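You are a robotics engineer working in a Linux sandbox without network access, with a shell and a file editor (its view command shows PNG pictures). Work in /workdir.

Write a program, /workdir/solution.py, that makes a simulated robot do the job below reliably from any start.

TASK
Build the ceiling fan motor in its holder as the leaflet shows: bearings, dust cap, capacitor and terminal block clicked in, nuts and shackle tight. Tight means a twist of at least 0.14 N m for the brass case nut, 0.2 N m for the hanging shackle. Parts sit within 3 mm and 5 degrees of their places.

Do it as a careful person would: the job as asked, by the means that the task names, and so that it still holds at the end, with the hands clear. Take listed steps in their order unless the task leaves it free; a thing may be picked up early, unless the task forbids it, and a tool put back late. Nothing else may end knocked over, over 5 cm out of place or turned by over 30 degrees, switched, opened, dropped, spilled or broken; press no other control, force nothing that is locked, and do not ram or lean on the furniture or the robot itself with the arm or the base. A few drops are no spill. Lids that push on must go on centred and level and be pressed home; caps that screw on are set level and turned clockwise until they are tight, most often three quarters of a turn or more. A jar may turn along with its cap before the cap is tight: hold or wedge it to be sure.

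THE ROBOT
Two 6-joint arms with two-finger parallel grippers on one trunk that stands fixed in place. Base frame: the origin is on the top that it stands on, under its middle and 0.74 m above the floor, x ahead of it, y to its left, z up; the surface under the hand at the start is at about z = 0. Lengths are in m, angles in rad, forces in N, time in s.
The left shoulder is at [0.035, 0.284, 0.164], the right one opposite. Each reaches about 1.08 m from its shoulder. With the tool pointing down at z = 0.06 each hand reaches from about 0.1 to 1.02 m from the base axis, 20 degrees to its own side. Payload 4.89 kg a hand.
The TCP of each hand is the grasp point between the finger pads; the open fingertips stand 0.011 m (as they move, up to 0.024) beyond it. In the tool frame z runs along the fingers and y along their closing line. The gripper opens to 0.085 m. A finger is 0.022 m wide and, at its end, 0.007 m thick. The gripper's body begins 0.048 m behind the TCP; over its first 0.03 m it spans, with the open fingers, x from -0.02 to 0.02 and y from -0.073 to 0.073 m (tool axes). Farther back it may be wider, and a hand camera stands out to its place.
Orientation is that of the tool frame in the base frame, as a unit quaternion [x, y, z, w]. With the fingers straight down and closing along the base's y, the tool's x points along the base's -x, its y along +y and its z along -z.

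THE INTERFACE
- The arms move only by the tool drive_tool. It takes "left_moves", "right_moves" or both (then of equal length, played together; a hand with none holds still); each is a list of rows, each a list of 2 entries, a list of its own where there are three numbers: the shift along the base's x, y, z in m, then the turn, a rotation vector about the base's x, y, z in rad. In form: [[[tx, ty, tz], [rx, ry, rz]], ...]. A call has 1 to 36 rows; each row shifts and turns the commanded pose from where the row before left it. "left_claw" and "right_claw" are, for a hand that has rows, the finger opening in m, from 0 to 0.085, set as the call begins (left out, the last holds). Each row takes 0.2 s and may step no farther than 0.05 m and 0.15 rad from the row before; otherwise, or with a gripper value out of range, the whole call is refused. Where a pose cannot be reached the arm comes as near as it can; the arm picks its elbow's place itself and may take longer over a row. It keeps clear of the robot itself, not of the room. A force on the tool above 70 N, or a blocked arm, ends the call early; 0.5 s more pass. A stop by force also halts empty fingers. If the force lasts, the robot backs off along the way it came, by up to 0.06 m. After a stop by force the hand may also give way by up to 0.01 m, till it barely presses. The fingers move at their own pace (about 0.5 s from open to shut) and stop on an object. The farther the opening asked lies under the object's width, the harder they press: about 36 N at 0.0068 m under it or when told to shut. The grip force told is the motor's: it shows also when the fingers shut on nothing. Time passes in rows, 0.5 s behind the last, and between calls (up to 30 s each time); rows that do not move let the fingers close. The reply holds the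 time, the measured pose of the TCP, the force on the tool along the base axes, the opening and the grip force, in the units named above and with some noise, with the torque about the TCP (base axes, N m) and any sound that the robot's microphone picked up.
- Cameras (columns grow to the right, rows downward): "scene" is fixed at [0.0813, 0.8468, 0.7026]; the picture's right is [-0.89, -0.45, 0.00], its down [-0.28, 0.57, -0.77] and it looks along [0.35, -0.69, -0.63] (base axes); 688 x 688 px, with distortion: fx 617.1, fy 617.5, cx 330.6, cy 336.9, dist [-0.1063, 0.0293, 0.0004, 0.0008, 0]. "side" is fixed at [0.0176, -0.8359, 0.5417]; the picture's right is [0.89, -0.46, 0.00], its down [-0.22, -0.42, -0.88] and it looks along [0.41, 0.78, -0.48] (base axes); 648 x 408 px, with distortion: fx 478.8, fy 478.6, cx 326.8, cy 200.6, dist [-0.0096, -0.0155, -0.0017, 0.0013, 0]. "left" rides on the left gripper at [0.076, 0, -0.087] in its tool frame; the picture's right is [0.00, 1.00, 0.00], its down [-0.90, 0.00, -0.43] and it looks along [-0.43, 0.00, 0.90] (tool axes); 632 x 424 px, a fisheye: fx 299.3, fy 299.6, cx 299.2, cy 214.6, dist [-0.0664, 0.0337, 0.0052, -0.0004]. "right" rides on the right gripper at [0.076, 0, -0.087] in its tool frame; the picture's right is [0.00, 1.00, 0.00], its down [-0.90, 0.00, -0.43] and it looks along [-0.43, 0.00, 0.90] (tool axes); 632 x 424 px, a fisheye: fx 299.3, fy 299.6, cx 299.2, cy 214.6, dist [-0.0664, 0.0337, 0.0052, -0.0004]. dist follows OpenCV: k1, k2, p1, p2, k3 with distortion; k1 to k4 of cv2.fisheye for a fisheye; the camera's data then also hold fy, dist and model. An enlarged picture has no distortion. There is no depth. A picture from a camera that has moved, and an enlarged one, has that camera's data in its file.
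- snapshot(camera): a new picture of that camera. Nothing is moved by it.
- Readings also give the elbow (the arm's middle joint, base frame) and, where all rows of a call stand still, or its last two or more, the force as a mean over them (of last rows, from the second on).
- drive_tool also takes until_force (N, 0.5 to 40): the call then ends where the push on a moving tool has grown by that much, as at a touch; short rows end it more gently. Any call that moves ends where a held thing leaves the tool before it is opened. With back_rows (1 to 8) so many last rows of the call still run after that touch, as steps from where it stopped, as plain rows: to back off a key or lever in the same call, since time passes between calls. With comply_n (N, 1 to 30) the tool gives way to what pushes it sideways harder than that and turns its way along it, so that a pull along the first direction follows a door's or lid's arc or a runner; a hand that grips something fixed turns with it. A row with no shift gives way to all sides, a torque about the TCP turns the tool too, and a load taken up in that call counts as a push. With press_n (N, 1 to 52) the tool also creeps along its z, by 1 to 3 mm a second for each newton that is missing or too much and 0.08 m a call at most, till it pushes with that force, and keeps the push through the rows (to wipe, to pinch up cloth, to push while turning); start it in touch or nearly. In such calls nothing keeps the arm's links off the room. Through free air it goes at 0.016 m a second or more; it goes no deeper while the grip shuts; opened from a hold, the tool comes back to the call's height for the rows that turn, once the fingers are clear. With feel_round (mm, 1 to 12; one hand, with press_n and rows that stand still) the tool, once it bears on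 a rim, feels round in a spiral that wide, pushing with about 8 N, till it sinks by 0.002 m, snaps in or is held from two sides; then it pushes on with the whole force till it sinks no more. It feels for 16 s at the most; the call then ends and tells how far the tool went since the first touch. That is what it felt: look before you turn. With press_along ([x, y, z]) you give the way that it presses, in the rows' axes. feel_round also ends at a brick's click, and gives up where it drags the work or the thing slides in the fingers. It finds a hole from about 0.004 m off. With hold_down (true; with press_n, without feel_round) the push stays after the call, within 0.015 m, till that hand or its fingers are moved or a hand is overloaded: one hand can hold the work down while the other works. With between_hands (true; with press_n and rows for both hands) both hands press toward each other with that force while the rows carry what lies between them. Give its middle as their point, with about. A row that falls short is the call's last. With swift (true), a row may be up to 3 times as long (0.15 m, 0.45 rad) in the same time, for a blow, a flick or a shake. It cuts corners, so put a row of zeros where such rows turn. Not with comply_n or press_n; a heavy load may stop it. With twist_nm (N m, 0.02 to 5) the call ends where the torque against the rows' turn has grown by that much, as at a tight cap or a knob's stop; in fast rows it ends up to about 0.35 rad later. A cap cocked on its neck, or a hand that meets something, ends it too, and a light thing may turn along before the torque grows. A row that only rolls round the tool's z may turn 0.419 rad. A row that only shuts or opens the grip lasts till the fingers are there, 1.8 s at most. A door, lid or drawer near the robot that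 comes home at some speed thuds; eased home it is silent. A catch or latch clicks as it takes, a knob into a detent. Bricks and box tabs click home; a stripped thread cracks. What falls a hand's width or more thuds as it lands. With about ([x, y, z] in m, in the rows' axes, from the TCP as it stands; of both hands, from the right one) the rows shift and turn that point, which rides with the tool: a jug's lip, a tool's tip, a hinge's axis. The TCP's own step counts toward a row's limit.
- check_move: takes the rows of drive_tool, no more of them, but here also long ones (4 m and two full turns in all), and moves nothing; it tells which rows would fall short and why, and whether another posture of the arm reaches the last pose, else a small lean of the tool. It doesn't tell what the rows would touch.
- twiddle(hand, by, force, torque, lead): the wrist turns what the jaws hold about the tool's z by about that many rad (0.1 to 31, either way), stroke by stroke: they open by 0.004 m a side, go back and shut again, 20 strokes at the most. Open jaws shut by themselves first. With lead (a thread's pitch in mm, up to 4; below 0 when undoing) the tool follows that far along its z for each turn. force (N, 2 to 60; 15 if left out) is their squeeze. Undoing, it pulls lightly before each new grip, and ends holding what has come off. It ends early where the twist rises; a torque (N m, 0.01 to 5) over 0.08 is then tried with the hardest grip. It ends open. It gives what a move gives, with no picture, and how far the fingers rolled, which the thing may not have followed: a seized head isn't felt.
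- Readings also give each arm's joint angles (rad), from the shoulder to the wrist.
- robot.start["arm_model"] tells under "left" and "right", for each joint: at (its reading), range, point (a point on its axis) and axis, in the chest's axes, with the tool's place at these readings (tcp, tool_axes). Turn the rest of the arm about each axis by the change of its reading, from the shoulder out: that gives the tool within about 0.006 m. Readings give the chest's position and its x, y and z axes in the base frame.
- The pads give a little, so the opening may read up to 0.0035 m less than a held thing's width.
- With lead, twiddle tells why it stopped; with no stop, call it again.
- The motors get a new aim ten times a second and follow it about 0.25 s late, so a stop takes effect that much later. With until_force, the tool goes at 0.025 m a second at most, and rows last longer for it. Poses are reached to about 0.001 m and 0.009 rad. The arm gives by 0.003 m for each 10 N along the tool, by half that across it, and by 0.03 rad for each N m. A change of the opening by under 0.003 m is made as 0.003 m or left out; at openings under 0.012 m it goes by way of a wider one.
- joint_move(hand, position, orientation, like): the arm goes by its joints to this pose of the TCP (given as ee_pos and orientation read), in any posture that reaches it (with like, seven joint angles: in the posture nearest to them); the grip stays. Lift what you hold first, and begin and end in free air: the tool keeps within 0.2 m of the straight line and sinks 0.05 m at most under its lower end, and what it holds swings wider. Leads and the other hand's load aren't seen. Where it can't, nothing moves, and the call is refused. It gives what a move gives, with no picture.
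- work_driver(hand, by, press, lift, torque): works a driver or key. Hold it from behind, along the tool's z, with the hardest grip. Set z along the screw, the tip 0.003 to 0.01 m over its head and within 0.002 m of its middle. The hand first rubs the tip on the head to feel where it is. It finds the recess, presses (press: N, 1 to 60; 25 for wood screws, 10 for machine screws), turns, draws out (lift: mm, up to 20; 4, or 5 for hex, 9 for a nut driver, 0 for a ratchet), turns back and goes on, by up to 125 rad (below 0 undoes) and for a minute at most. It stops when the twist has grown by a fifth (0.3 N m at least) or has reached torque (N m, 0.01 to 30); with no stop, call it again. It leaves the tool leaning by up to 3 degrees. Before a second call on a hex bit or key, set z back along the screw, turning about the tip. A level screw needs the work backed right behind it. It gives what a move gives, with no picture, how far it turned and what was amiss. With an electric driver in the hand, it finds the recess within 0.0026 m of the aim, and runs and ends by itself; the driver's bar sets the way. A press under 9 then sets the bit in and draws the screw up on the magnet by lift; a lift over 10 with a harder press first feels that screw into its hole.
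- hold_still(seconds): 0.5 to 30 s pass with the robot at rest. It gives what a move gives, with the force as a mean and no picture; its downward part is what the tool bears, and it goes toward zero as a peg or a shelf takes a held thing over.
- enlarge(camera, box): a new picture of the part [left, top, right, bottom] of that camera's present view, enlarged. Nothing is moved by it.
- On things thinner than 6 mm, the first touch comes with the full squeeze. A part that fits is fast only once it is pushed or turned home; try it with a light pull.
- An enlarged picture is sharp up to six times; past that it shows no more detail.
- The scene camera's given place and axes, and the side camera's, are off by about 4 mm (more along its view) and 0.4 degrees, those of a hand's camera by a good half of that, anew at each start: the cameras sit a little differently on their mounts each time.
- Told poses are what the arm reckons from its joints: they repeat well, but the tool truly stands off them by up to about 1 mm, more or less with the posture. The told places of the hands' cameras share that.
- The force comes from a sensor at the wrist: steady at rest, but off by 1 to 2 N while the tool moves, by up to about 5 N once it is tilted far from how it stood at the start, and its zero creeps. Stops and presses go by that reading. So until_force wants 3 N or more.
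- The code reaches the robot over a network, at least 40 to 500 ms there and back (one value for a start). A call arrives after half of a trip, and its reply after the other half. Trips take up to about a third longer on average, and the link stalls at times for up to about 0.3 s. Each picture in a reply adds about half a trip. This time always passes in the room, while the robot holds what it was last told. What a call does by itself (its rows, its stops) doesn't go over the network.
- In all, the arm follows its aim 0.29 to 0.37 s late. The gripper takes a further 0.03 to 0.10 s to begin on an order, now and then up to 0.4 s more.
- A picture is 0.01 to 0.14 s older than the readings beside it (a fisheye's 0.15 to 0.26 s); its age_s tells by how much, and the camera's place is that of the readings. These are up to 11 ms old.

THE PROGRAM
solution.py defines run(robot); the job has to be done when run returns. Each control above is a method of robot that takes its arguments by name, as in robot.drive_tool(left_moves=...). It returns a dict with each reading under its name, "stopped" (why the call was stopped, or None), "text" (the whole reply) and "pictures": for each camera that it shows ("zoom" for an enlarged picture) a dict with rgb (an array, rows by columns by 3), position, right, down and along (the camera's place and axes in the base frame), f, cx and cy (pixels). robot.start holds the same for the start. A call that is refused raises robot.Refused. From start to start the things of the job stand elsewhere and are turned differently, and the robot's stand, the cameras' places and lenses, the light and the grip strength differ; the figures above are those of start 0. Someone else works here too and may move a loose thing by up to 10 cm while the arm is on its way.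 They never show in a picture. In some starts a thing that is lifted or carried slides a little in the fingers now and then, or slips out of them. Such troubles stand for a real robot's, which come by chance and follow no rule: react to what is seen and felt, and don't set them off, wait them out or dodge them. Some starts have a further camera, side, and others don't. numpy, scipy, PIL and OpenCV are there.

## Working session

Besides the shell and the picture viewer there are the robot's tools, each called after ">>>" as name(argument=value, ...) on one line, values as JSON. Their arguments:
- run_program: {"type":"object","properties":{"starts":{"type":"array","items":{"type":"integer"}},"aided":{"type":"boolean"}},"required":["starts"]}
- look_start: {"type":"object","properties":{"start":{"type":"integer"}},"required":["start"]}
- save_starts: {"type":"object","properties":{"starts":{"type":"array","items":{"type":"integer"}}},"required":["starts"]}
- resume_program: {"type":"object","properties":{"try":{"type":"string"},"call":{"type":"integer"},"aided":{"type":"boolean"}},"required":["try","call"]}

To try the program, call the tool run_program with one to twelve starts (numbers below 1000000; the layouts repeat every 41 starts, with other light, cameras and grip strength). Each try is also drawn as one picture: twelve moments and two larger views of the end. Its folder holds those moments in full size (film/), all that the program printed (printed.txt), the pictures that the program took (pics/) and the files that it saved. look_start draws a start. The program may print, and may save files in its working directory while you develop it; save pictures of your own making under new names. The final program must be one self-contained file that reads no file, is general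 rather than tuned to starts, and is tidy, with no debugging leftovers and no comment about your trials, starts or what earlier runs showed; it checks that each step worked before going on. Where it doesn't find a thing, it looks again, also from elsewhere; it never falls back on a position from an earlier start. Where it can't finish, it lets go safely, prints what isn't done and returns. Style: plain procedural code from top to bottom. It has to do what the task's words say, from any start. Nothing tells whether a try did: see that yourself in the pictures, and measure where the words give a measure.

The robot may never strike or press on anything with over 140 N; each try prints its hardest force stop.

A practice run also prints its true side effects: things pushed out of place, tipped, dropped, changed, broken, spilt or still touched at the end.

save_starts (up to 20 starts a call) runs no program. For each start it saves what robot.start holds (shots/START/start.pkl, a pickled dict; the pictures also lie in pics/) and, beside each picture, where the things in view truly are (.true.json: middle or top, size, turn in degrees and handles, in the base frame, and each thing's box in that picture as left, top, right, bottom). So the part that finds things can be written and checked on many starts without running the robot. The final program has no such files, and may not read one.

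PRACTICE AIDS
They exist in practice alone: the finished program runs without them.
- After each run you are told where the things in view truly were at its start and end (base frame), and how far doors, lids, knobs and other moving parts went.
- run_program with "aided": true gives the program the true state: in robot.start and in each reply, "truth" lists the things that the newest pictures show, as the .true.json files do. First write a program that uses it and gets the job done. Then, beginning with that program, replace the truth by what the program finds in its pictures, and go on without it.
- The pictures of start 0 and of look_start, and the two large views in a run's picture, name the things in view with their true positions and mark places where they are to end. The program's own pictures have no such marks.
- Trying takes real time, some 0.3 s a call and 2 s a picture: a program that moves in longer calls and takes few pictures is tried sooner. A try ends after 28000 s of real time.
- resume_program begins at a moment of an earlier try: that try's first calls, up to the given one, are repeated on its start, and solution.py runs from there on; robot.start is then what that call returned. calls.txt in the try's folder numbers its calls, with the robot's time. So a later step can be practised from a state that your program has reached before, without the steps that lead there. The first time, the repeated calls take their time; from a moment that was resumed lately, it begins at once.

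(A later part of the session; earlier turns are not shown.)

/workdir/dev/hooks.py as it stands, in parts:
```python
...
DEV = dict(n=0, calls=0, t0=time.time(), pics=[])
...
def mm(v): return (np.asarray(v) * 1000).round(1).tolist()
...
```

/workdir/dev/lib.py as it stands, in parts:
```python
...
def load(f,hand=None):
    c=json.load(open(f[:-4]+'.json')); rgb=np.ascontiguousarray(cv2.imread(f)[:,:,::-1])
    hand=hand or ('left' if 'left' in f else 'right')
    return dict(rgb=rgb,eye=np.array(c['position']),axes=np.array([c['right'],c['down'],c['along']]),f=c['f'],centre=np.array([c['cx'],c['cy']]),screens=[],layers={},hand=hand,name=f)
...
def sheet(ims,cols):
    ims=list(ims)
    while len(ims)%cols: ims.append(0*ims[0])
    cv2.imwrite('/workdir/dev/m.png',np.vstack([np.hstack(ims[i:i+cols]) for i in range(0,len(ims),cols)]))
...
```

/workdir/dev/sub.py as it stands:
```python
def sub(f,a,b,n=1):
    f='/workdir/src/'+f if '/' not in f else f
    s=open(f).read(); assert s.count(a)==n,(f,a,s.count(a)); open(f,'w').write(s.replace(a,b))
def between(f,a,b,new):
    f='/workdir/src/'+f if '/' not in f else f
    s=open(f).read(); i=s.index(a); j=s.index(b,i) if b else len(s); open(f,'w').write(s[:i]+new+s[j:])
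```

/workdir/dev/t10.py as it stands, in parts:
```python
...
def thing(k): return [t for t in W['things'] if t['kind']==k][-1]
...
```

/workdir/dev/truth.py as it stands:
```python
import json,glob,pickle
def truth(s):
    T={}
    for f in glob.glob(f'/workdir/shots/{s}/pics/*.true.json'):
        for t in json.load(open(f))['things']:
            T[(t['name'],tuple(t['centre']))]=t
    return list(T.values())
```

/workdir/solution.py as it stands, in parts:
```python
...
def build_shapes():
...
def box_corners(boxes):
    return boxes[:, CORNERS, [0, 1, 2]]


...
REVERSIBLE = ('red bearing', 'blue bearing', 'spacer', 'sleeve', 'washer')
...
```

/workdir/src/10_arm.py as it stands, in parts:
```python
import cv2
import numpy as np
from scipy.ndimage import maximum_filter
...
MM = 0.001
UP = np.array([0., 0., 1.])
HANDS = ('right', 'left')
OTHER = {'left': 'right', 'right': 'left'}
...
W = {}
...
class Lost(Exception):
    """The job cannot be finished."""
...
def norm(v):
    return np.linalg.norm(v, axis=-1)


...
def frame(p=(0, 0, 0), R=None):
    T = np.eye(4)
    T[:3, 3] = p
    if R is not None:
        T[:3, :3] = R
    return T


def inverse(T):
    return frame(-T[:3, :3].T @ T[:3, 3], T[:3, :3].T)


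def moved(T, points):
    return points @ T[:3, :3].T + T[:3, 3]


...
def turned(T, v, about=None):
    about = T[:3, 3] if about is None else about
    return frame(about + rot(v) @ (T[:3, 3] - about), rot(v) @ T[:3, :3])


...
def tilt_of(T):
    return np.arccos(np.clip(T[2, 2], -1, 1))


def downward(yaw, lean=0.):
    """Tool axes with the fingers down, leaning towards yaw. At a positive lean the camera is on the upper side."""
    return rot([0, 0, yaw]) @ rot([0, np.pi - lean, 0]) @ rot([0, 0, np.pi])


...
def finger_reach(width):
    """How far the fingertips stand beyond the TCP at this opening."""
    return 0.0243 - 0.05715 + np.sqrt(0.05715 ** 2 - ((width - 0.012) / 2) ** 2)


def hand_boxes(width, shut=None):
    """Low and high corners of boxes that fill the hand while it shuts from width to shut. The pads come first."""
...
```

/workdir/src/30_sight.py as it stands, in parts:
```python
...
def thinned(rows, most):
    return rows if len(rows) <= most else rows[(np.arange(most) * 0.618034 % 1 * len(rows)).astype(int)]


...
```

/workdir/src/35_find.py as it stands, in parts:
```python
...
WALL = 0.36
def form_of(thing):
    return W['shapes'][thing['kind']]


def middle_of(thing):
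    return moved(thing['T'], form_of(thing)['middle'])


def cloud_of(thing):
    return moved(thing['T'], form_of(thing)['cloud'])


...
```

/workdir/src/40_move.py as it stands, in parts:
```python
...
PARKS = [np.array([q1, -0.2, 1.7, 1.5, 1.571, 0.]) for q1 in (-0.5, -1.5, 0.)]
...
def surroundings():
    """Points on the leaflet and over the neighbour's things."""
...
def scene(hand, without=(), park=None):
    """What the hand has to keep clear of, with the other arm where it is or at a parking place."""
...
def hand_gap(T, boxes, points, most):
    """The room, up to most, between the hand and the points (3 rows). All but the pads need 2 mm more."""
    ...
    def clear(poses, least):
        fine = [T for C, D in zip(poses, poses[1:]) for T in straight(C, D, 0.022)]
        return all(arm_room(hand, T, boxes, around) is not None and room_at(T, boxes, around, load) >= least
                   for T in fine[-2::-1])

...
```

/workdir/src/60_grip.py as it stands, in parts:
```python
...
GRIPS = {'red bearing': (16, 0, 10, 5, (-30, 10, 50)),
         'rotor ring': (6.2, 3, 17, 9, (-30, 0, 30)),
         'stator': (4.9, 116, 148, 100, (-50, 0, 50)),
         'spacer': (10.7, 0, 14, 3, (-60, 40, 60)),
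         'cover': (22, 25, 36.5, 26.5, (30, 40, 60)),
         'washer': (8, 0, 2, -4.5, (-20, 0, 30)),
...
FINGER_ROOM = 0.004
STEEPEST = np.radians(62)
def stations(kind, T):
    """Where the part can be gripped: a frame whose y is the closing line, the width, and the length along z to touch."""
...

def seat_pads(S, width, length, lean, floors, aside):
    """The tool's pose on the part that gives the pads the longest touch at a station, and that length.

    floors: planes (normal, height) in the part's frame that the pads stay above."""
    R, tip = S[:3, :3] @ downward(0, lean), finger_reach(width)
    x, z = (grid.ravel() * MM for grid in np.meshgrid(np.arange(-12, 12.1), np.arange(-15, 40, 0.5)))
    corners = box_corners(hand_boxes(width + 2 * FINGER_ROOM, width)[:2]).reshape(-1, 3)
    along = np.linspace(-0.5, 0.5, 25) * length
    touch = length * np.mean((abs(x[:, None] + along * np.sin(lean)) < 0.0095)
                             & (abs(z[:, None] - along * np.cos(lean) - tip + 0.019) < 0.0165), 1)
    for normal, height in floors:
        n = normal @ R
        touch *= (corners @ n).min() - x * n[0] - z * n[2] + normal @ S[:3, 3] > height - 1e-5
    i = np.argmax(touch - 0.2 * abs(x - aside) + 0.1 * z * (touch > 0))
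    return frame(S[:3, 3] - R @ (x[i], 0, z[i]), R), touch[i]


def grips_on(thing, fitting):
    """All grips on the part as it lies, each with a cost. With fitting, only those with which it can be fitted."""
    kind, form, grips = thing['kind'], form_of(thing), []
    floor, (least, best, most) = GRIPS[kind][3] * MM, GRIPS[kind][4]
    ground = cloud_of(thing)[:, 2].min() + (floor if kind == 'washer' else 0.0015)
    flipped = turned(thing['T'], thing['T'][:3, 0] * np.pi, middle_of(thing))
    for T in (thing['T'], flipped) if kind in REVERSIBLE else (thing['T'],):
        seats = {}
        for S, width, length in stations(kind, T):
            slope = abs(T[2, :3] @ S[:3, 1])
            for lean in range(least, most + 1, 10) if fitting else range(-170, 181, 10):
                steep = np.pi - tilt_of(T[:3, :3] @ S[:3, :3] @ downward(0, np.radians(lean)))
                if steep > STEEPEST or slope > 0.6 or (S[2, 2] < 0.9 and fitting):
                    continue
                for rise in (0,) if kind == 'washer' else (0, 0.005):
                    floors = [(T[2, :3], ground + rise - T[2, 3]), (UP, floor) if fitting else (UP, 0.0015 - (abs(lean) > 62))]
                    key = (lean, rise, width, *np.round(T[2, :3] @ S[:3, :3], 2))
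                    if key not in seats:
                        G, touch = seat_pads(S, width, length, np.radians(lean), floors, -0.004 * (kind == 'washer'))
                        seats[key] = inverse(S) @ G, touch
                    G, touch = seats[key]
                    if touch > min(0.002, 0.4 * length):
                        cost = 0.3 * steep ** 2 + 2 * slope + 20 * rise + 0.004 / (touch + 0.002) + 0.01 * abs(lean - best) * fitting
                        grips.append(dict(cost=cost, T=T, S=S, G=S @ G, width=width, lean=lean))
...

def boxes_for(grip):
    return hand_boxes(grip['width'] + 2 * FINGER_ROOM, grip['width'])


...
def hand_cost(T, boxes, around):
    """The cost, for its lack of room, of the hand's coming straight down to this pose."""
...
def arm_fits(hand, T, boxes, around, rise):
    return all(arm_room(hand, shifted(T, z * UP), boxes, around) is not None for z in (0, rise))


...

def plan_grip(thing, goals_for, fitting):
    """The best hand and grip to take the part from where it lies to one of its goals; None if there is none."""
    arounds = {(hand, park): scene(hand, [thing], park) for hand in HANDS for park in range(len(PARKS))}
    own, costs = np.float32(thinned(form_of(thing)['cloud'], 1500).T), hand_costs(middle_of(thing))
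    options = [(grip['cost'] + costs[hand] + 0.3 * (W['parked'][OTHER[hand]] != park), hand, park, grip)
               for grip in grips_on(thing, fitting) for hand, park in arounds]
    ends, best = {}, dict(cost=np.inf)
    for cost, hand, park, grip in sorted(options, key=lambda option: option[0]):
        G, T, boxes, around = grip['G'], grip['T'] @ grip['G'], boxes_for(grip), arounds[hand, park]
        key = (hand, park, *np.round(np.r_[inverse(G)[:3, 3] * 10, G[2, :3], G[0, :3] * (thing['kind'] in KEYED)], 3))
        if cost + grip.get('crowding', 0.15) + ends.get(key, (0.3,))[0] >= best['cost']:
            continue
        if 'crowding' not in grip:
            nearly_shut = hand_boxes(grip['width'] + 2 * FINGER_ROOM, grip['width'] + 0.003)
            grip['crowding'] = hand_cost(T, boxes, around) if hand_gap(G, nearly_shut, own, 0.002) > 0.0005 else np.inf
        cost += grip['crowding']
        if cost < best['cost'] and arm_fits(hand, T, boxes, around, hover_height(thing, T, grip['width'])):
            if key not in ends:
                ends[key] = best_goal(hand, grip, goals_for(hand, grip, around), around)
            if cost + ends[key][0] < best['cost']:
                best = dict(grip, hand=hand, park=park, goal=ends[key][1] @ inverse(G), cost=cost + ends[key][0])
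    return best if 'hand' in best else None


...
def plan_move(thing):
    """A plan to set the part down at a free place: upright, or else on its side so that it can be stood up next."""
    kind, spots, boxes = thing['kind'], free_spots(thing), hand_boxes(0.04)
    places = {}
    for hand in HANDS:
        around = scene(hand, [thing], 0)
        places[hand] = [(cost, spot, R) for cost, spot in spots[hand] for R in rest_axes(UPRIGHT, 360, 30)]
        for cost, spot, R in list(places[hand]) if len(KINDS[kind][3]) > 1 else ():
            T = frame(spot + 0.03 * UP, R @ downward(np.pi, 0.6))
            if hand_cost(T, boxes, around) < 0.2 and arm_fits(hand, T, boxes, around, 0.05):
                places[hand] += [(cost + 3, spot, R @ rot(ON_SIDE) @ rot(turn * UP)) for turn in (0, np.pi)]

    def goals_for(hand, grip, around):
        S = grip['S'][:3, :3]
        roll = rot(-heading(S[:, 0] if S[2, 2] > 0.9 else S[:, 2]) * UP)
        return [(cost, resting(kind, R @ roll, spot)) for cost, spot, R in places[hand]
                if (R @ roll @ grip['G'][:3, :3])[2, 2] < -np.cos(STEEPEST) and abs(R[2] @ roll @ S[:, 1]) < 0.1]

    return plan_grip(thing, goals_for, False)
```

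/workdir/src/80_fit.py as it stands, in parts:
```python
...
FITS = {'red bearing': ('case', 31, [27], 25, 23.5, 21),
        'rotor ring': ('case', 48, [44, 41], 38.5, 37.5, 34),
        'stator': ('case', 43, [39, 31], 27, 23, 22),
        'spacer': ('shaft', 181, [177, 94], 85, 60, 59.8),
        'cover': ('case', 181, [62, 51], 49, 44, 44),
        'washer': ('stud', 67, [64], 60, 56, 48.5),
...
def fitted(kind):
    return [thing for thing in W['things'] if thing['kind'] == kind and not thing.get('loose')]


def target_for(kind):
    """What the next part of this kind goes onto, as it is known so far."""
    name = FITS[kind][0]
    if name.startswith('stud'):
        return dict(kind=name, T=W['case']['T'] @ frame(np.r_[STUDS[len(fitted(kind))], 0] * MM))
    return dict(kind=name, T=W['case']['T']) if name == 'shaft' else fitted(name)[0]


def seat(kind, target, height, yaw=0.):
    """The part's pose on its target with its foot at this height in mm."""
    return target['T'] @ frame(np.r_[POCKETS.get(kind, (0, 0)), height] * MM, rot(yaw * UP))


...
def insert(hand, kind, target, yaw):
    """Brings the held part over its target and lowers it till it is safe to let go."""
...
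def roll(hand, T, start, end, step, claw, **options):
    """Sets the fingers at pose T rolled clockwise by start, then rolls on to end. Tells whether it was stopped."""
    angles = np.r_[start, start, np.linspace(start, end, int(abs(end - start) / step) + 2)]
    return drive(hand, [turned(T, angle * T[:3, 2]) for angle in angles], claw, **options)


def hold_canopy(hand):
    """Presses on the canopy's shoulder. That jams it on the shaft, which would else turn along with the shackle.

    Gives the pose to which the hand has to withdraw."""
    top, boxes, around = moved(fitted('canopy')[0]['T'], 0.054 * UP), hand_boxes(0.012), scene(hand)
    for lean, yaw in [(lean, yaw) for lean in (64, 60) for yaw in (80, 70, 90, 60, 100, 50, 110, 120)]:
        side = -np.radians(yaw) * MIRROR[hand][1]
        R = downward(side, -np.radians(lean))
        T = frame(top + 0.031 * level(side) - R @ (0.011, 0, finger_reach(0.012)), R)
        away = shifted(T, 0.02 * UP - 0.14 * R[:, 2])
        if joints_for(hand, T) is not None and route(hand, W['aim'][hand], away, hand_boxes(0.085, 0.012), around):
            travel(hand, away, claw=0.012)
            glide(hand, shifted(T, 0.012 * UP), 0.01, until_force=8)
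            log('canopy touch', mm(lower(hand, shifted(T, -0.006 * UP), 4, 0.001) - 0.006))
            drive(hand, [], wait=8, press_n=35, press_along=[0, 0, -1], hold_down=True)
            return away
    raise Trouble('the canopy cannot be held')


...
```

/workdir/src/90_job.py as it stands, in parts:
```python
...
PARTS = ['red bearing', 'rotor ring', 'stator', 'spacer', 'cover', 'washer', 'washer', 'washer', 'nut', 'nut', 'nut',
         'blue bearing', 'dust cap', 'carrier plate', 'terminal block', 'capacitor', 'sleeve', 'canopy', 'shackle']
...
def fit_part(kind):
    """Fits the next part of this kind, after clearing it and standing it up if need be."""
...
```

```bash
cd /workdir; cat > dev/t13.py <<'EOF'
exec(open('/workdir/dev/lib.py').read())
OUT=[]; DEV=dict(n=0)
def log(*a): pass
def checkpoint(n): pass
def confirmed(t,k): return True
def locate(kind):
    known=[t for t in W['things'] if t['kind']==kind and t.get('loose')]
    if not known: raise Lost('MISSING '+kind)
    return max(known,key=lambda t:t['score']+(t['T'][2,2]>.95)+t.get('chosen',0))
def make_way(hand,park):
    W['parked'][OTHER[hand]]=park; W['parked'][hand]=None; W['reading'][OTHER[hand]+'_joint angles']=np.insert(PARKS[park],2,0)
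def lookouts(*a): return None
def sight(*a): return 1
def pick_up(t,p): W['plan']=t,p; OUT.append(f"{t['kind'][:4]}:{p['hand'][0]}{p['park']}/{p['lean']}/{p['cost']:.1f}")
def set_down(h,T): W['plan'][0]['T']=T; OUT[-1]='mv('+OUT[-1]+('' if T[2,2]>.9 else ' side')+')'
def mount(h,t,target,yaw): t['T']=seat(t['kind'],target,FITS[t['kind']][5],yaw); t['loose']=False
def recover(): pass
def setup(s):
    th=pickle.load(open(f'/workdir/dev/found{s}.pkl','rb'))
    for t in th:
        if t['kind'] in GRIPS: t['loose']=True
        if t['kind'] in ('stator',): t['T'][2,3]=.0045
    W.update(things=th,case=th[0],held={},parked={'left':0,'right':0}); W['surroundings']=surroundings(); W['wall']=th[0]['T'][0,3]+WALL
    W['reading']={h+'_joint angles':np.insert(PARKS[0],2,0) for h in HANDS}
if __name__=='__main__':
  for s in map(int,sys.argv[1:]):
    setup(s); t0=time.time(); OUT.clear()
    for i,k in enumerate(PARTS):
        t1=time.time()
        for _ in range(3):
            try: fit_part(k); break
            except Trouble as e:
                OUT.append('!'+str(e)[-22:]); pickle.dump({k:v for k,v in W.items() if k!='shapes'},open(f'/tmp/stuck_{s}_{i}.pkl','wb'))
            except Lost as e: OUT.append(str(e)); break
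        if len(fitted(k))<=PARTS[:i].count(k):
            c=[t for t in W['things'] if t['kind']==k and t.get('loose')]; t=min(c,key=lambda t:t.get('chosen',0)) if c else dict(kind=k)
            if not c: W['things'].append(t)
            mount(0,t,target_for(k),0)
        if time.time()-t1>6: OUT.append(f'{time.time()-t1:.0f}s')
    print(s,f'{time.time()-t0:.0f}s',' '.join(o for o in OUT if os.environ.get('ALL') or ':' not in o or 'mv' in o or float(o.split('/')[-1])>2.5),flush=True)
EOF
(python3 dev/t13.py 0 1 2 3 4 5 6 > /tmp/a.txt 2>&1 & python3 dev/t13.py 7 8 9 10 11 12 > /tmp/b.txt 2>&1; wait); cat /tmp/a.txt /tmp/b.txt
```

```text
0 13s mv(red :r0/-20/1.5) wash:r0/0/2.7 mv(nut:r0/60/1.6) nut:r0/0/2.8 mv(nut:r0/-30/1.4) mv(nut:r0/60/1.3) mv(term:r0/0/1.5) mv(shac:r0/60/1.3)
1 9s mv(red :r0/20/1.4) mv(spac:r0/-90/3.9 side) spac:r0/-60/2.7 wash:r0/0/2.7 mv(nut:r0/60/1.1) nut:r0/0/2.8 mv(nut:r0/90/4.0 side) mv(nut:r0/60/1.1) mv(nut:r0/-90/3.9 side) mv(nut:r0/60/1.1) !no room at the shackle !no room at the shackle !no room at the shackle
2 10s spac:r0/-60/2.7 wash:r0/0/2.7 mv(nut:r0/-90/4.9 side) mv(nut:r0/-40/1.2) nut:r0/0/2.9 mv(nut:r0/50/1.2) mv(nut:r0/-90/3.9 side) mv(nut:l0/60/2.4) nut:r0/0/2.6 term:r0/-20/2.6 !no room at the shackle !no room at the shackle !no room at the shackle
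3 12s wash:r0/0/2.8 !ave no room at the nut mv(nut:r0/60/1.0) nut:r0/0/2.9 mv(nut:r0/60/1.1) !ave no room at the nut !ave no room at the nut !ave no room at the nut term:r0/20/2.7 mv(shac:r0/60/0.9)
4 14s ! no room at the washer wash:r0/0/2.8 ! no room at the washer ! no room at the washer ! no room at the washer mv(nut:r0/60/1.1) nut:r0/0/2.9 mv(nut:r0/60/1.2) mv(nut:r0/60/1.1) mv(capa:l0/-110/4.3 side) mv(shac:r0/100/3.9 side) mv(shac:r0/60/0.9)
5 12s wash:r0/0/3.0 wash:r0/0/3.6 mv(nut:r0/90/3.9 side) mv(nut:r0/60/1.1) nut:r0/0/3.1 mv(nut:r0/-40/1.4) mv(nut:r0/-110/4.1 side) mv(nut:l0/60/1.9) mv(shac:r0/90/3.9 side) mv(shac:r0/60/1.0)
6 13s red :l1/0/3.4 mv(nut:r0/60/1.5) nut:r0/0/3.1 mv(nut:r0/-30/1.4) mv(nut:r0/-40/1.3) term:r0/20/2.6 mv(capa:r1/60/2.6) mv(shac:r0/50/1.1)
7 14s mv(spac:r0/-30/2.6) wash:r0/0/3.3 wash:r0/0/2.7 nut:r0/0/2.8 mv(nut:r0/-90/5.0 side) mv(nut:l0/60/1.9) mv(nut:r0/-120/5.1 side) mv(nut:r0/60/1.5) mv(shac:r0/90/4.0 side) mv(shac:r0/-50/1.0)
8 36s mv(nut:r0/-50/2.1) nut:r0/0/3.1 mv(nut:r0/-90/3.9 side) mv(nut:r0/-90/3.8 side) mv(nut:r0/-90/3.8 side) mv(nut:r0/-90/3.8 side) mv(nut:r0/-90/3.8 side) mv(nut:r0/-90/3.8 side) !nut cannot be stood up mv(nut:r0/-90/3.8 side) mv(nut:r0/-90/3.8 side) mv(nut:r0/-90/3.8 side) mv(nut:r0/-90/3.8 side) mv(nut:r0/-90/3.8 side) mv(nut:r0/-90/3.8 side) !nut cannot be stood up mv(nut:r0/-90/3.8 side) mv(nut:r0/-90/3.8 side) mv(nut:r0/-90/3.8 side) mv(nut:r0/-90/3.8 side) mv(nut:r0/-90/3.8 side) mv(nut:r0/-90/3.8 side) !nut cannot be stood up 12s mv(nut:r0/-90/3.8 side) mv(nut:r0/-90/3.8 side) mv(nut:r0/-90/3.8 side) mv(nut:r0/-90/3.8 side) mv(nut:r0/-90/3.8 side) mv(nut:r0/-90/3.8 side) !nut cannot be stood up mv(nut:r0/-90/3.8 side) mv(nut:r0/-90/3.8 side) mv(nut:r0/-90/3.8 side) mv(nut:r0/-90/3.8 side) mv(nut:r0/-90/3.8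 side) mv(nut:r0/-90/3.8 side) !nut cannot be stood up mv(nut:r0/-90/3.8 side) mv(nut:r0/-90/3.8 side) mv(nut:r0/-90/3.8 side) mv(nut:r0/-90/3.8 side) mv(nut:r0/-90/3.8 side) mv(nut:r0/-90/3.8 side) !nut cannot be stood up 11s mv(slee:r0/40/1.2) mv(capa:l0/90/4.3 side) mv(shac:r0/60/1.1)
9 22s mv(red :l0/-20/1.6) mv(spac:r0/0/1.1) mv(nut:r0/60/1.5) ! no room at the washer wash:r0/0/4.4 wash:r0/0/3.2 ! no room at the washer ! no room at the washer ! no room at the washer nut:r0/0/2.6 mv(nut:r0/60/1.1) mv(nut:r0/120/4.1 side) mv(nut:r0/60/1.0) mv(capa:l0/60/1.9) slee:l0/50/3.9 mv(shac:r0/-60/1.6) 9s
10 17s mv(spac:r0/0/1.0) wash:r0/0/2.7 !ave no room at the nut mv(nut:r0/-90/4.1 side) mv(nut:r0/-50/1.2) nut:r0/0/2.8 mv(nut:l1/50/3.0) !ave no room at the nut !ave no room at the nut !ave no room at the nut mv(capa:l0/-100/4.3 side) mv(shac:r0/90/3.8 side) mv(shac:r0/60/0.9)
11 17s wash:r0/0/2.7 !ave no room at the nut mv(nut:r0/90/3.9 side) mv(nut:r0/60/1.1) nut:r0/0/2.8 !ave no room at the nut !ave no room at the nut !ave no room at the nut !ave no room at the nut !ave no room at the nut !ave no room at the nut mv(blue:r0/0/1.2) mv(capa:l0/-90/4.3 side) mv(shac:r0/-100/4.3 side) mv(shac:r0/-50/1.6) 7s
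12 52s mv(red :r0/-30/1.6) wash:r0/0/3.6 mv(nut:r0/-90/3.9 side) mv(nut:r0/-90/3.9 side) mv(nut:r0/-90/3.9 side) mv(nut:r0/-90/3.9 side) mv(nut:r0/-90/3.9 side) mv(nut:r0/-90/3.9 side) !nut cannot be stood up mv(nut:r0/-90/3.9 side) mv(nut:r0/-90/3.9 side) mv(nut:r0/-90/3.9 side) mv(nut:r0/-90/3.9 side) mv(nut:r0/-90/3.9 side) mv(nut:r0/-90/3.9 side) !nut cannot be stood up mv(nut:r0/-90/3.9 side) mv(nut:r0/-90/3.9 side) mv(nut:r0/-90/3.9 side) mv(nut:r0/-90/3.9 side) mv(nut:r0/-90/3.9 side) mv(nut:r0/-90/3.9 side) !nut cannot be stood up 14s mv(nut:r0/-90/3.9 side) mv(nut:r0/-90/3.9 side) mv(nut:r0/-90/3.9 side) mv(nut:r0/-90/3.9 side) mv(nut:r0/-90/3.9 side) mv(nut:r0/-90/3.9 side) !nut cannot be stood up mv(nut:r0/-90/3.9 side) mv(nut:r0/-90/3.9 side) mv(nut:r0/-90/3.9 side) mv(nut:r0/-90/3.9 side) mv(nut:r0/-90/3.9 side) mv(nut:r0/-90/3.9 side) !nut cannot be stood up mv(nut:r0/-90/3.9 side) mv(nut:r0/-90/3.9 side) mv(nut:r0/-90/3.9 side) mv(nut:r0/-90/3.9 side) mv(nut:r0/-90/3.9 side) mv(nut:r0/-90/3.9 side) !nut cannot be stood up 13s mv(nut:r0/-90/3.9 side) mv(nut:r0/-90/3.9 side) mv(nut:r0/-90/3.9 side) mv(nut:r0/-90/3.9 side) mv(nut:r0/-90/3.9 side) mv(nut:r0/-90/3.9 side) !nut cannot be stood up mv(nut:r0/-90/3.9 side) mv(nut:r0/-90/3.9 side) mv(nut:r0/-90/3.9 side) mv(nut:r0/-90/3.9 side) mv(nut:r0/-90/3.9 side) mv(nut:r0/-90/3.9 side) !nut cannot be stood up mv(nut:r0/-90/3.9 side) mv(nut:r0/-90/3.9 side) mv(nut:r0/-90/3.9 side) mv(nut:r0/-90/3.9 side) mv(nut:r0/-90/3.9 side) mv(nut:r0/-90/3.9 side) !nut cannot be stood up 14s mv(capa:l0/-100/4.3 side) mv(shac:r0/60/1.6)
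```

```bash
cd /workdir; ls /tmp/stuck_*; cat > dev/t19.py <<'EOF'
exec(open('/workdir/dev/t13.py').read().split("if __name__")[0])
def top(t,r=.09,size=330):
    im=np.full((size,size,3),255,np.uint8); c=middle_of(t); k=size/2/r
    pts=[(p,o is t) for o in W['things'] for p in cloud_of(o)]+[(p,False) for p in W['surroundings']]
    for p,me in sorted(pts,key=lambda a:a[0][2]):
        u,v=size/2-(p[1]-c[1])*k,size/2-(p[0]-c[0])*k
        if 0<=u<size and 0<=v<size:
            col=cv2.applyColorMap(np.uint8([[min(255,p[2]/.05*255)]]),cv2.COLORMAP_JET)[0,0].tolist()
            cv2.circle(im,(int(u),int(v)),1 if not me else 2,(0,0,0) if me and p[2]<.003 else col,-1)
    return im
if __name__=='__main__':
    ims=[]
    for f in sys.argv[1:]:
        W.update(pickle.load(open(f'/tmp/stuck_{f}.pkl','rb')))
        k=PARTS[int(f.split('_')[1])]; t=min([t for t in W['things'] if t['kind']==k and t.get('loose')],key=lambda t:t.get('chosen',0))
        im=top(t); cv2.putText(im,f+' '+k+str(mm(middle_of(t))),(2,12),0,.42,(0,0,0),1); ims.append(im)
    sheet(ims,4)
EOF
python3 dev/t19.py 1_18 2_18 3_10 4_7 9_7 10_10 11_9 11_10 8_9 12_8 4_5 9_5
```

```text
/tmp/stuck_10_10.pkl
/tmp/stuck_10_8.pkl
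/tmp/stuck_11_10.pkl
/tmp/stuck_11_8.pkl
/tmp/stuck_11_9.pkl
/tmp/stuck_12_10.pkl
/tmp/stuck_12_8.pkl
/tmp/stuck_12_9.pkl
/tmp/stuck_1_18.pkl
/tmp/stuck_2_18.pkl
/tmp/stuck_3_10.pkl
/tmp/stuck_3_8.pkl
/tmp/stuck_4_5.pkl
/tmp/stuck_4_7.pkl
/tmp/stuck_8_10.pkl
/tmp/stuck_8_9.pkl
/tmp/stuck_9_5.pkl
/tmp/stuck_9_7.pkl
```

View /workdir/dev/m.png

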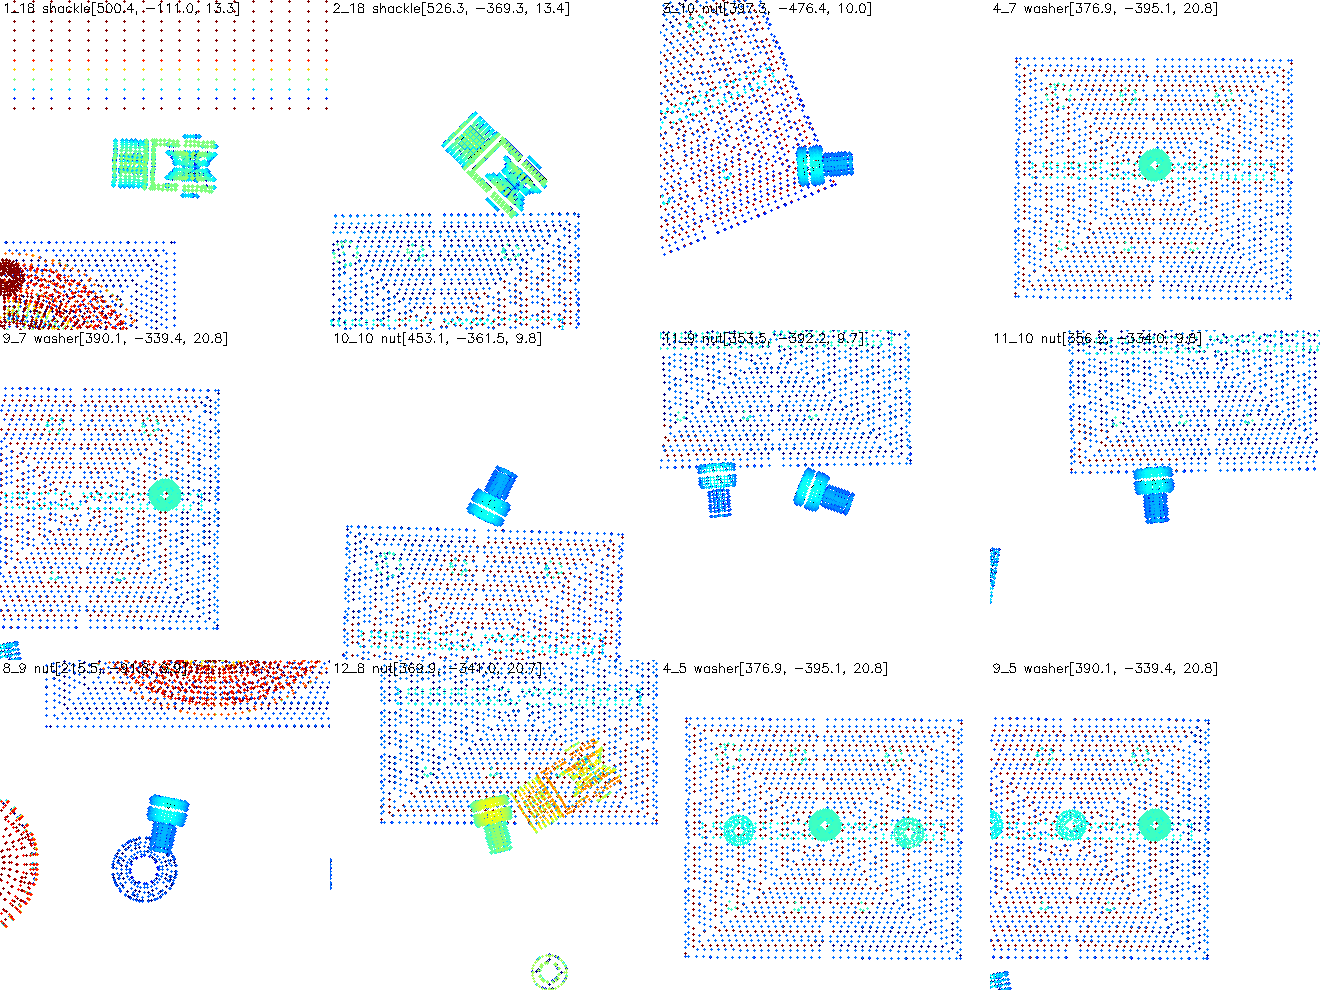

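```bash
cd /workdir; cat > /tmp/d.py <<'EOF'
exec(open('/workdir/dev/t13.py').read().split("if __name__")[0])
import collections
def why(f):
    W.update(pickle.load(open(f'/tmp/stuck_{f}.pkl','rb')))
    k=PARTS[int(f.split('_')[1])]; t=min([t for t in W['things'] if t['kind']==k and t.get('loose')],key=lambda t:t.get('chosen',0))
    own=np.float32(thinned(form_of(t)['cloud'],1500).T); c=collections.Counter()
    print(f,k,mm(middle_of(t)),t['T'][:3,2].round(2),t['T'][2,:3].round(2))
    around=scene('right',[t],0)
    for g in grips_on(t,False):
        T=g['T']@g['G']; b=boxes_for(g)
        if hand_gap(g['G'],hand_boxes(g['width']+2*FINGER_ROOM,g['width']+.003),own,.002)<=.0005: r='own'
        elif hand_cost(T,b,around)==np.inf: r='crowd'
        elif not arm_fits('right',T,b,around,.03): r='arm'
        else: r='ok%d'%g['lean']
        c[round(g['width']*1000),r]+=1
    print(sorted(c.items()))
    return t
for f in sys.argv[1:]: t=why(f)
for s in range(20):
    w=np.array([t['centre'] for t in truth(s) if 'washer' in t['name']]); print(s,[round(1000*norm(a-b),1) for a,b in zip(w,np.roll(w,1,0))],w[:,2],end='; ')
EOF
python3 /tmp/d.py 1_18 2_18 8_10 12_10 10_10
```

```text
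1_18 shackle [500.4, -111.0, 13.3] [-0.04 -1.   -0.  ] [-1. -0. -0.]
[((32, 'crowd'), 48), ((32, 'own'), 4)]
2_18 shackle [526.3, -369.3, 13.4] [-0.71 -0.71 -0.  ] [-1.    0.01 -0.  ]
[((32, 'crowd'), 48), ((32, 'own'), 4)]
8_10 nut [440.0, -290.0, 9.8] [ 1. -0.  0.] [-1.  0.  0.]
[((20, 'arm'), 14), ((20, 'crowd'), 9), ((20, 'ok-100'), 2), ((20, 'ok-110'), 1), ((20, 'ok-120'), 1), ((20, 'ok-60'), 1), ((20, 'ok-70'), 1), ((20, 'ok-80'), 2), ((20, 'ok-90'), 4), ((20, 'ok90'), 1)]
12_10 nut [440.0, -200.0, 9.8] [ 1. -0.  0.] [-1.  0.  0.]
[((20, 'arm'), 4), ((20, 'crowd'), 9), ((20, 'ok-100'), 2), ((20, 'ok-110'), 1), ((20, 'ok-120'), 1), ((20, 'ok-130'), 1), ((20, 'ok-140'), 1), ((20, 'ok-60'), 1), ((20, 'ok-70'), 1), ((20, 'ok-80'), 2), ((20, 'ok-90'), 4), ((20, 'ok100'), 2), ((20, 'ok110'), 1), ((20, 'ok120'), 1), ((20, 'ok130'), 1), ((20, 'ok140'), 1), ((20, 'ok90'), 3)]
10_10 nut [453.1, -361.5, 9.8] [-0.9   0.44  0.  ] [-1.  0.  0.]
[((20, 'crowd'), 36)]
0 [np.float64(92.0), np.float64(46.0), np.float64(46.0)] [0.021 0.021 0.021]; 1 [np.float64(92.0), np.float64(46.0), np.float64(46.0)] [0.021 0.021 0.021]; 2 [np.float64(92.0), np.float64(46.0), np.float64(46.0)] [0.021 0.021 0.021]; 3 [np.float64(91.9), np.float64(46.2), np.float64(45.7)] [0.021 0.021 0.021]; 4 [np.float64(92.0), np.float64(46.0), np.float64(46.0)] [0.021 0.021 0.021]; 5 [np.float64(92.5), np.float64(46.3), np.float64(46.3)] [0.021 0.021 0.021]; 6 [np.float64(92.1), np.float64(46.0), np.float64(46.1)] [0.021 0.021 0.021]; 7 [np.float64(91.1), np.float64(46.1), np.float64(45.0)] [0.021 0.021 0.021]; 8 [np.float64(92.0), np.float64(46.0), np.float64(46.0)] [0.021 0.021 0.021]; 9 [np.float64(92.0), np.float64(46.0), np.float64(46.0)] [0.021 0.021 0.021]; 10 [np.float64(92.0), np.float64(46.0), np.float64(46.0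)] [0.021 0.021 0.021]; 11 [np.float64(92.0), np.float64(46.0), np.float64(46.0)] [0.021 0.021 0.021]; 12 [np.float64(92.0), np.float64(46.0), np.float64(46.0)] [0.021 0.021 0.021]; 13 [np.float64(92.0), np.float64(46.0), np.float64(46.0)] [0.021 0.021 0.021]; 14 [np.float64(91.9), np.float64(45.4), np.float64(46.5)] [0.021 0.021 0.021]; 15 [np.float64(92.0), np.float64(46.0), np.float64(46.0)] [0.021 0.021 0.021]; 16 [np.float64(92.0), np.float64(46.0), np.float64(46.0)] [0.021 0.021 0.021]; 17 [np.float64(92.0), np.float64(46.0), np.float64(46.0)] [0.021 0.021 0.021]; 18 [np.float64(92.0), np.float64(46.0), np.float64(46.0)] [0.021 0.021 0.021]; 19 [np.float64(92.0), np.float64(46.0), np.float64(46.0)] [0.021 0.021 0.021]; 
```

```bash
cd /workdir; cat > /tmp/ed.py <<'EOF'
import sys; sys.path.insert(0,'/workdir/dev')
from sub import *
between('60_grip.py', 'def seat_pads(', 'def boxes_for(', '''def seat_pads(S, width, length, lean, floors, aside):
    """The tool's pose on the part that gives the pads the best touch at a station, and the length of that touch.

    floors: planes (normal, height) in the part's frame that the pads stay above. aside: where on the pads it lies."""
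    R, tip = S[:3, :3] @ downward(0, lean), finger_reach(width)
    x, z = (grid.ravel() * MM for grid in np.meshgrid([aside / MM] if aside else np.arange(-12, 12.1), np.arange(-15, 40, 0.5)))
    corners = box_corners(hand_boxes(width + 2 * FINGER_ROOM, width)[:2]).reshape(-1, 3)
    along = np.linspace(-0.5, 0.5, 25) * length
    across, depth = x[:, None] + along * np.sin(lean), tip - z[:, None] + along * np.cos(lean)
    touch = length * np.mean((abs(across) < 0.0095) * (depth > 0.0025) * (depth < 0.0355) * np.minimum(1, 0.3 + depth / 0.008), 1)
    for normal, height in floors:
        n = normal @ R
        touch *= (corners @ n).min() - x * n[0] - z * n[2] + normal @ S[:3, 3] > height - 1e-5
    i = np.argmax(touch - 0.2 * abs(x) + 0.02 * z * (touch > 0))
    return frame(S[:3, 3] - R @ (x[i], 0, z[i]), R), touch[i]


def grips_on(thing, fitting, thorough):
    """Grips on the part as it lies, each with a cost. With fitting, only those with which it can be fitted.

    With thorough, also those that take it with the pads' edges or high up."""
    kind, grips = thing['kind'], []
    floor, (least, best, most) = GRIPS[kind][3] * MM, GRIPS[kind][4]
    ground = cloud_of(thing)[:, 2].min() + (floor if kind == 'washer' else 0.0015)
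    rises, asides = ((0, 0.005, 0.0115), (0, -0.005, 0.005, -0.008, 0.008)) if thorough else ((0, 0.005), (0,))
    if kind == 'washer':
        rises, asides = (0,), (-0.004,)
    flipped = turned(thing['T'], thing['T'][:3, 0] * np.pi, middle_of(thing))
    for T in (thing['T'], flipped) if kind in REVERSIBLE else (thing['T'],):
        seats = {}
        for S, width, length in stations(kind, T):
            slope, lengthwise = abs(T[2, :3] @ S[:3, 1]), S[2, 2] < 0.9
            for lean in range(least, most + 1, 10) if fitting else range(-170, 181, 10):
                steep = np.pi - tilt_of(T[:3, :3] @ S[:3, :3] @ downward(0, np.radians(lean)))
                if steep > STEEPEST or slope > 0.6 or (lengthwise and fitting):
                    continue
                for rise, aside in product(rises, asides):
                    floors = [(T[2, :3], ground + rise - T[2, 3])]
                    floors += [(UP, floor if fitting else 0.0015)] * (abs(lean) < 62 and not lengthwise)
                    key = (lean, rise, aside, width, *np.round(T[2, :3] @ S[:3, :3], 2))
                    if key not in seats:
                        G, touch = seat_pads(S, width, length, np.radians(lean), floors, aside)
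                        seats[key] = inverse(S) @ G, touch
                    G, touch = seats[key]
                    if touch > min(0.002, 0.3 * length) and not (grips and np.allclose(grips[-1]['G'], S @ G)):
                        cost = 0.3 * steep ** 2 + 2 * slope + 20 * rise + 30 * abs(aside) + 0.004 / (touch + 0.002)
                        grips.append(dict(cost=cost + 0.01 * abs(lean - best) * fitting, T=T, S=S, G=S @ G, width=width, lean=lean))
    return grips


''')
sub('60_grip.py', 'def plan_grip(thing, goals_for, fitting):', 'def plan_grip(thing, goals_for, fitting, thorough=False):')
sub('60_grip.py', 'grips_on(thing, fitting) for', 'grips_on(thing, fitting, thorough) for')
sub('60_grip.py', "    return plan_grip(thing, goals_for, False)", "    return plan_grip(thing, goals_for, False) or plan_grip(thing, goals_for, False, True)")
sub('60_grip.py', "R @ downward(np.pi, 0.6))", "R @ downward(0, -0.55))")
sub('10_arm.py', "import cv2\n", "from itertools import product\n\nimport cv2\n")
sub('80_fit.py', "[(lean, yaw) for lean in (64, 60) for yaw in (80, 70, 90, 60, 100, 50, 110, 120)]", "product((64, 60), (80, 70, 90, 60, 100, 50, 110, 120))")
EOF
python3 /tmp/ed.py; cat > /tmp/d2.py <<'EOF'
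exec(open('/workdir/dev/t13.py').read().split("if __name__")[0])
for k in GRIPS:
    t=dict(kind=k,T=frame((0,0,0.02 if k=='washer' else 0)))
    gs=grips_on(t,True,False); out=[]
    for lean in sorted(set(g['lean'] for g in gs)):
        g=min([g for g in gs if g['lean']==lean],key=lambda g:g['cost'])
        tip=moved(g['G'],box_corners(hand_boxes(g['width'])[:2]))[...,2].min()
        out.append(f"{lean}:{tip*1000:.1f}/x{moved(inverse(g['G']),g['S'][:3,3])[0]*1000:.0f}/{g['cost']:.2f}")
    print(k,' '.join(out))
EOF
python3 /tmp/d2.py; git -C /workdir status 2>/dev/null | head -3; cp runs/035_start0/solution.py /tmp/old.py; python3 - <<'EOF'
src=open('/tmp/old.py').read().split('# ======== dev hooks')[0]
exec(src); W['shapes']=build_shapes()
for k in GRIPS:
    t=dict(kind=k,T=frame((0,0,0.02 if k=='washer' else 0)))
    gs=grips_on(t,True); out=[]
    for lean in sorted(set(g['lean'] for g in gs)):
        g=min([g for g in gs if g['lean']==lean],key=lambda g:g['cost'])
        tip=moved(g['G'],box_corners(hand_boxes(g['width'])[:2]))[...,2].min()
        out.append(f"{lean}:{tip*1000:.1f}")
    print('OLD',k,' '.join(out))
EOF
```

```text
red bearing 
rotor ring -30:9.2/x10/1.07 -20:9.2/x8/0.93 -10:9.0/x7/0.74 0:9.2/x0/0.58 10:9.0/x-7/0.74 20:9.2/x-8/0.93 30:9.2/x-10/1.07
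stator -50:115.0/x-0/0.88 -40:112.1/x0/0.67 -30:109.4/x0/0.50 -20:109.2/x0/0.35 -10:111.1/x0/0.23 0:112.7/x0/0.12 10:111.1/x0/0.23 20:109.2/x0/0.35 30:109.4/x0/0.50 40:112.1/x0/0.67 50:115.0/x0/0.88
spacer -60:3.2/x9/1.78 -50:3.1/x9/1.56 -40:3.3/x9/1.39 -30:3.3/x9/1.22 -20:3.1/x8/1.07 -10:3.0/x0/1.00 0:3.4/x0/0.83 10:3.0/x0/0.80 20:3.1/x-8/0.67 30:3.3/x-9/0.62 40:3.3/x-9/0.59 50:3.1/x-9/0.76 60:3.2/x-9/0.98
cover 30:26.7/x-9/0.67 40:26.8/x-9/0.65 50:26.6/x-9/0.83 60:26.5/x-9/1.01
washer -10:-4.3/x-4/1.62 0:-4.3/x-4/1.15 10:-4.4/x-4/1.32 20:-4.5/x-4/1.58
nut 0:14.3/x0/0.32
blue bearing 20:5.0/x-10/1.13 30:5.4/x-11/1.16 40:5.0/x-11/1.06 60:5.1/x-12/1.44
dust cap 20:1.6/x-8/0.77 30:1.9/x-9/0.72 40:1.5/x-9/0.67 50:1.7/x-9/0.86 60:1.5/x-9/1.03
carrier plate 0:11.7/x0/0.57 10:11.6/x-1/0.51 20:11.7/x-7/0.42 30:11.6/x-7/0.36 40:11.7/x-7/0.54 50:11.6/x-6/0.71 60:11.6/x-5/0.91
terminal block 0:6.2/x0/0.94
capacitor -50:18.2/x4/0.95 -40:18.1/x5/0.77 -30:18.2/x6/0.60 -20:18.3/x7/0.46 -10:18.1/x2/0.34 0:18.1/x0/0.22 10:18.1/x-2/0.34 20:18.3/x-7/0.46 30:18.2/x-6/0.60 40:18.1/x-5/0.77 50:18.2/x-4/0.95
sleeve 0:8.3/x0/0.53 10:8.0/x-3/0.45 20:8.1/x-6/0.38 30:8.3/x-6/0.32 40:8.1/x-5/0.49 50:8.3/x-5/0.67 60:8.1/x-4/0.86
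canopy 0:57.9/x0/0.74 10:57.5/x-0/0.73 20:57.6/x-8/0.60 30:57.8/x-8/0.58 40:57.6/x-9/0.72 50:57.5/x-9/0.90
shackle 0:28.1/x0/0.18
OLD red bearing 0:5.1
OLD rotor ring -30:9.2 -20:9.2 -10:9.0 0:9.2 10:9.0 20:9.2 30:9.2
OLD stator -50:117.0 -40:114.4 -30:112.0 -20:111.5 -10:112.1 0:113.2 10:112.1 20:111.5 30:112.0 40:114.4 50:117.0
OLD spacer -60:3.1 -50:3.5 -40:3.3 -30:3.3 -20:3.1 -10:3.0 0:3.9 10:3.0 20:3.1 30:3.3 40:3.3 50:3.5 60:3.1
OLD cover 30:26.7 40:26.5 50:26.5 60:26.6
OLD washer -20:-4.5 -10:-4.5 0:-2.8 10:-3.9 20:-4.5 30:-4.3
OLD nut 0:14.3
OLD blue bearing 20:5.0 30:5.4 40:5.0 50:5.1 60:5.8
OLD dust cap 20:1.6 30:1.9 40:1.9 50:2.0 60:2.2
OLD carrier plate 0:11.7 10:11.6 20:11.7 30:11.5 40:11.6 50:11.9 60:11.6
OLD terminal block -40:6.1 -30:6.1 -20:6.3 0:6.2 20:6.3 30:6.1 40:6.1
OLD capacitor -50:18.2 -40:18.1 -30:18.2 -20:18.3 -10:18.1 0:18.6 10:18.1 20:18.3 30:18.2 40:18.1 50:18.2
OLD sleeve 0:8.3 10:8.0 20:8.1 30:8.3 40:8.1 50:8.2 60:8.6
OLD canopy 0:57.9 10:57.5 20:57.6 30:57.8 40:57.7 50:57.7
OLD shackle 0:29.1
```

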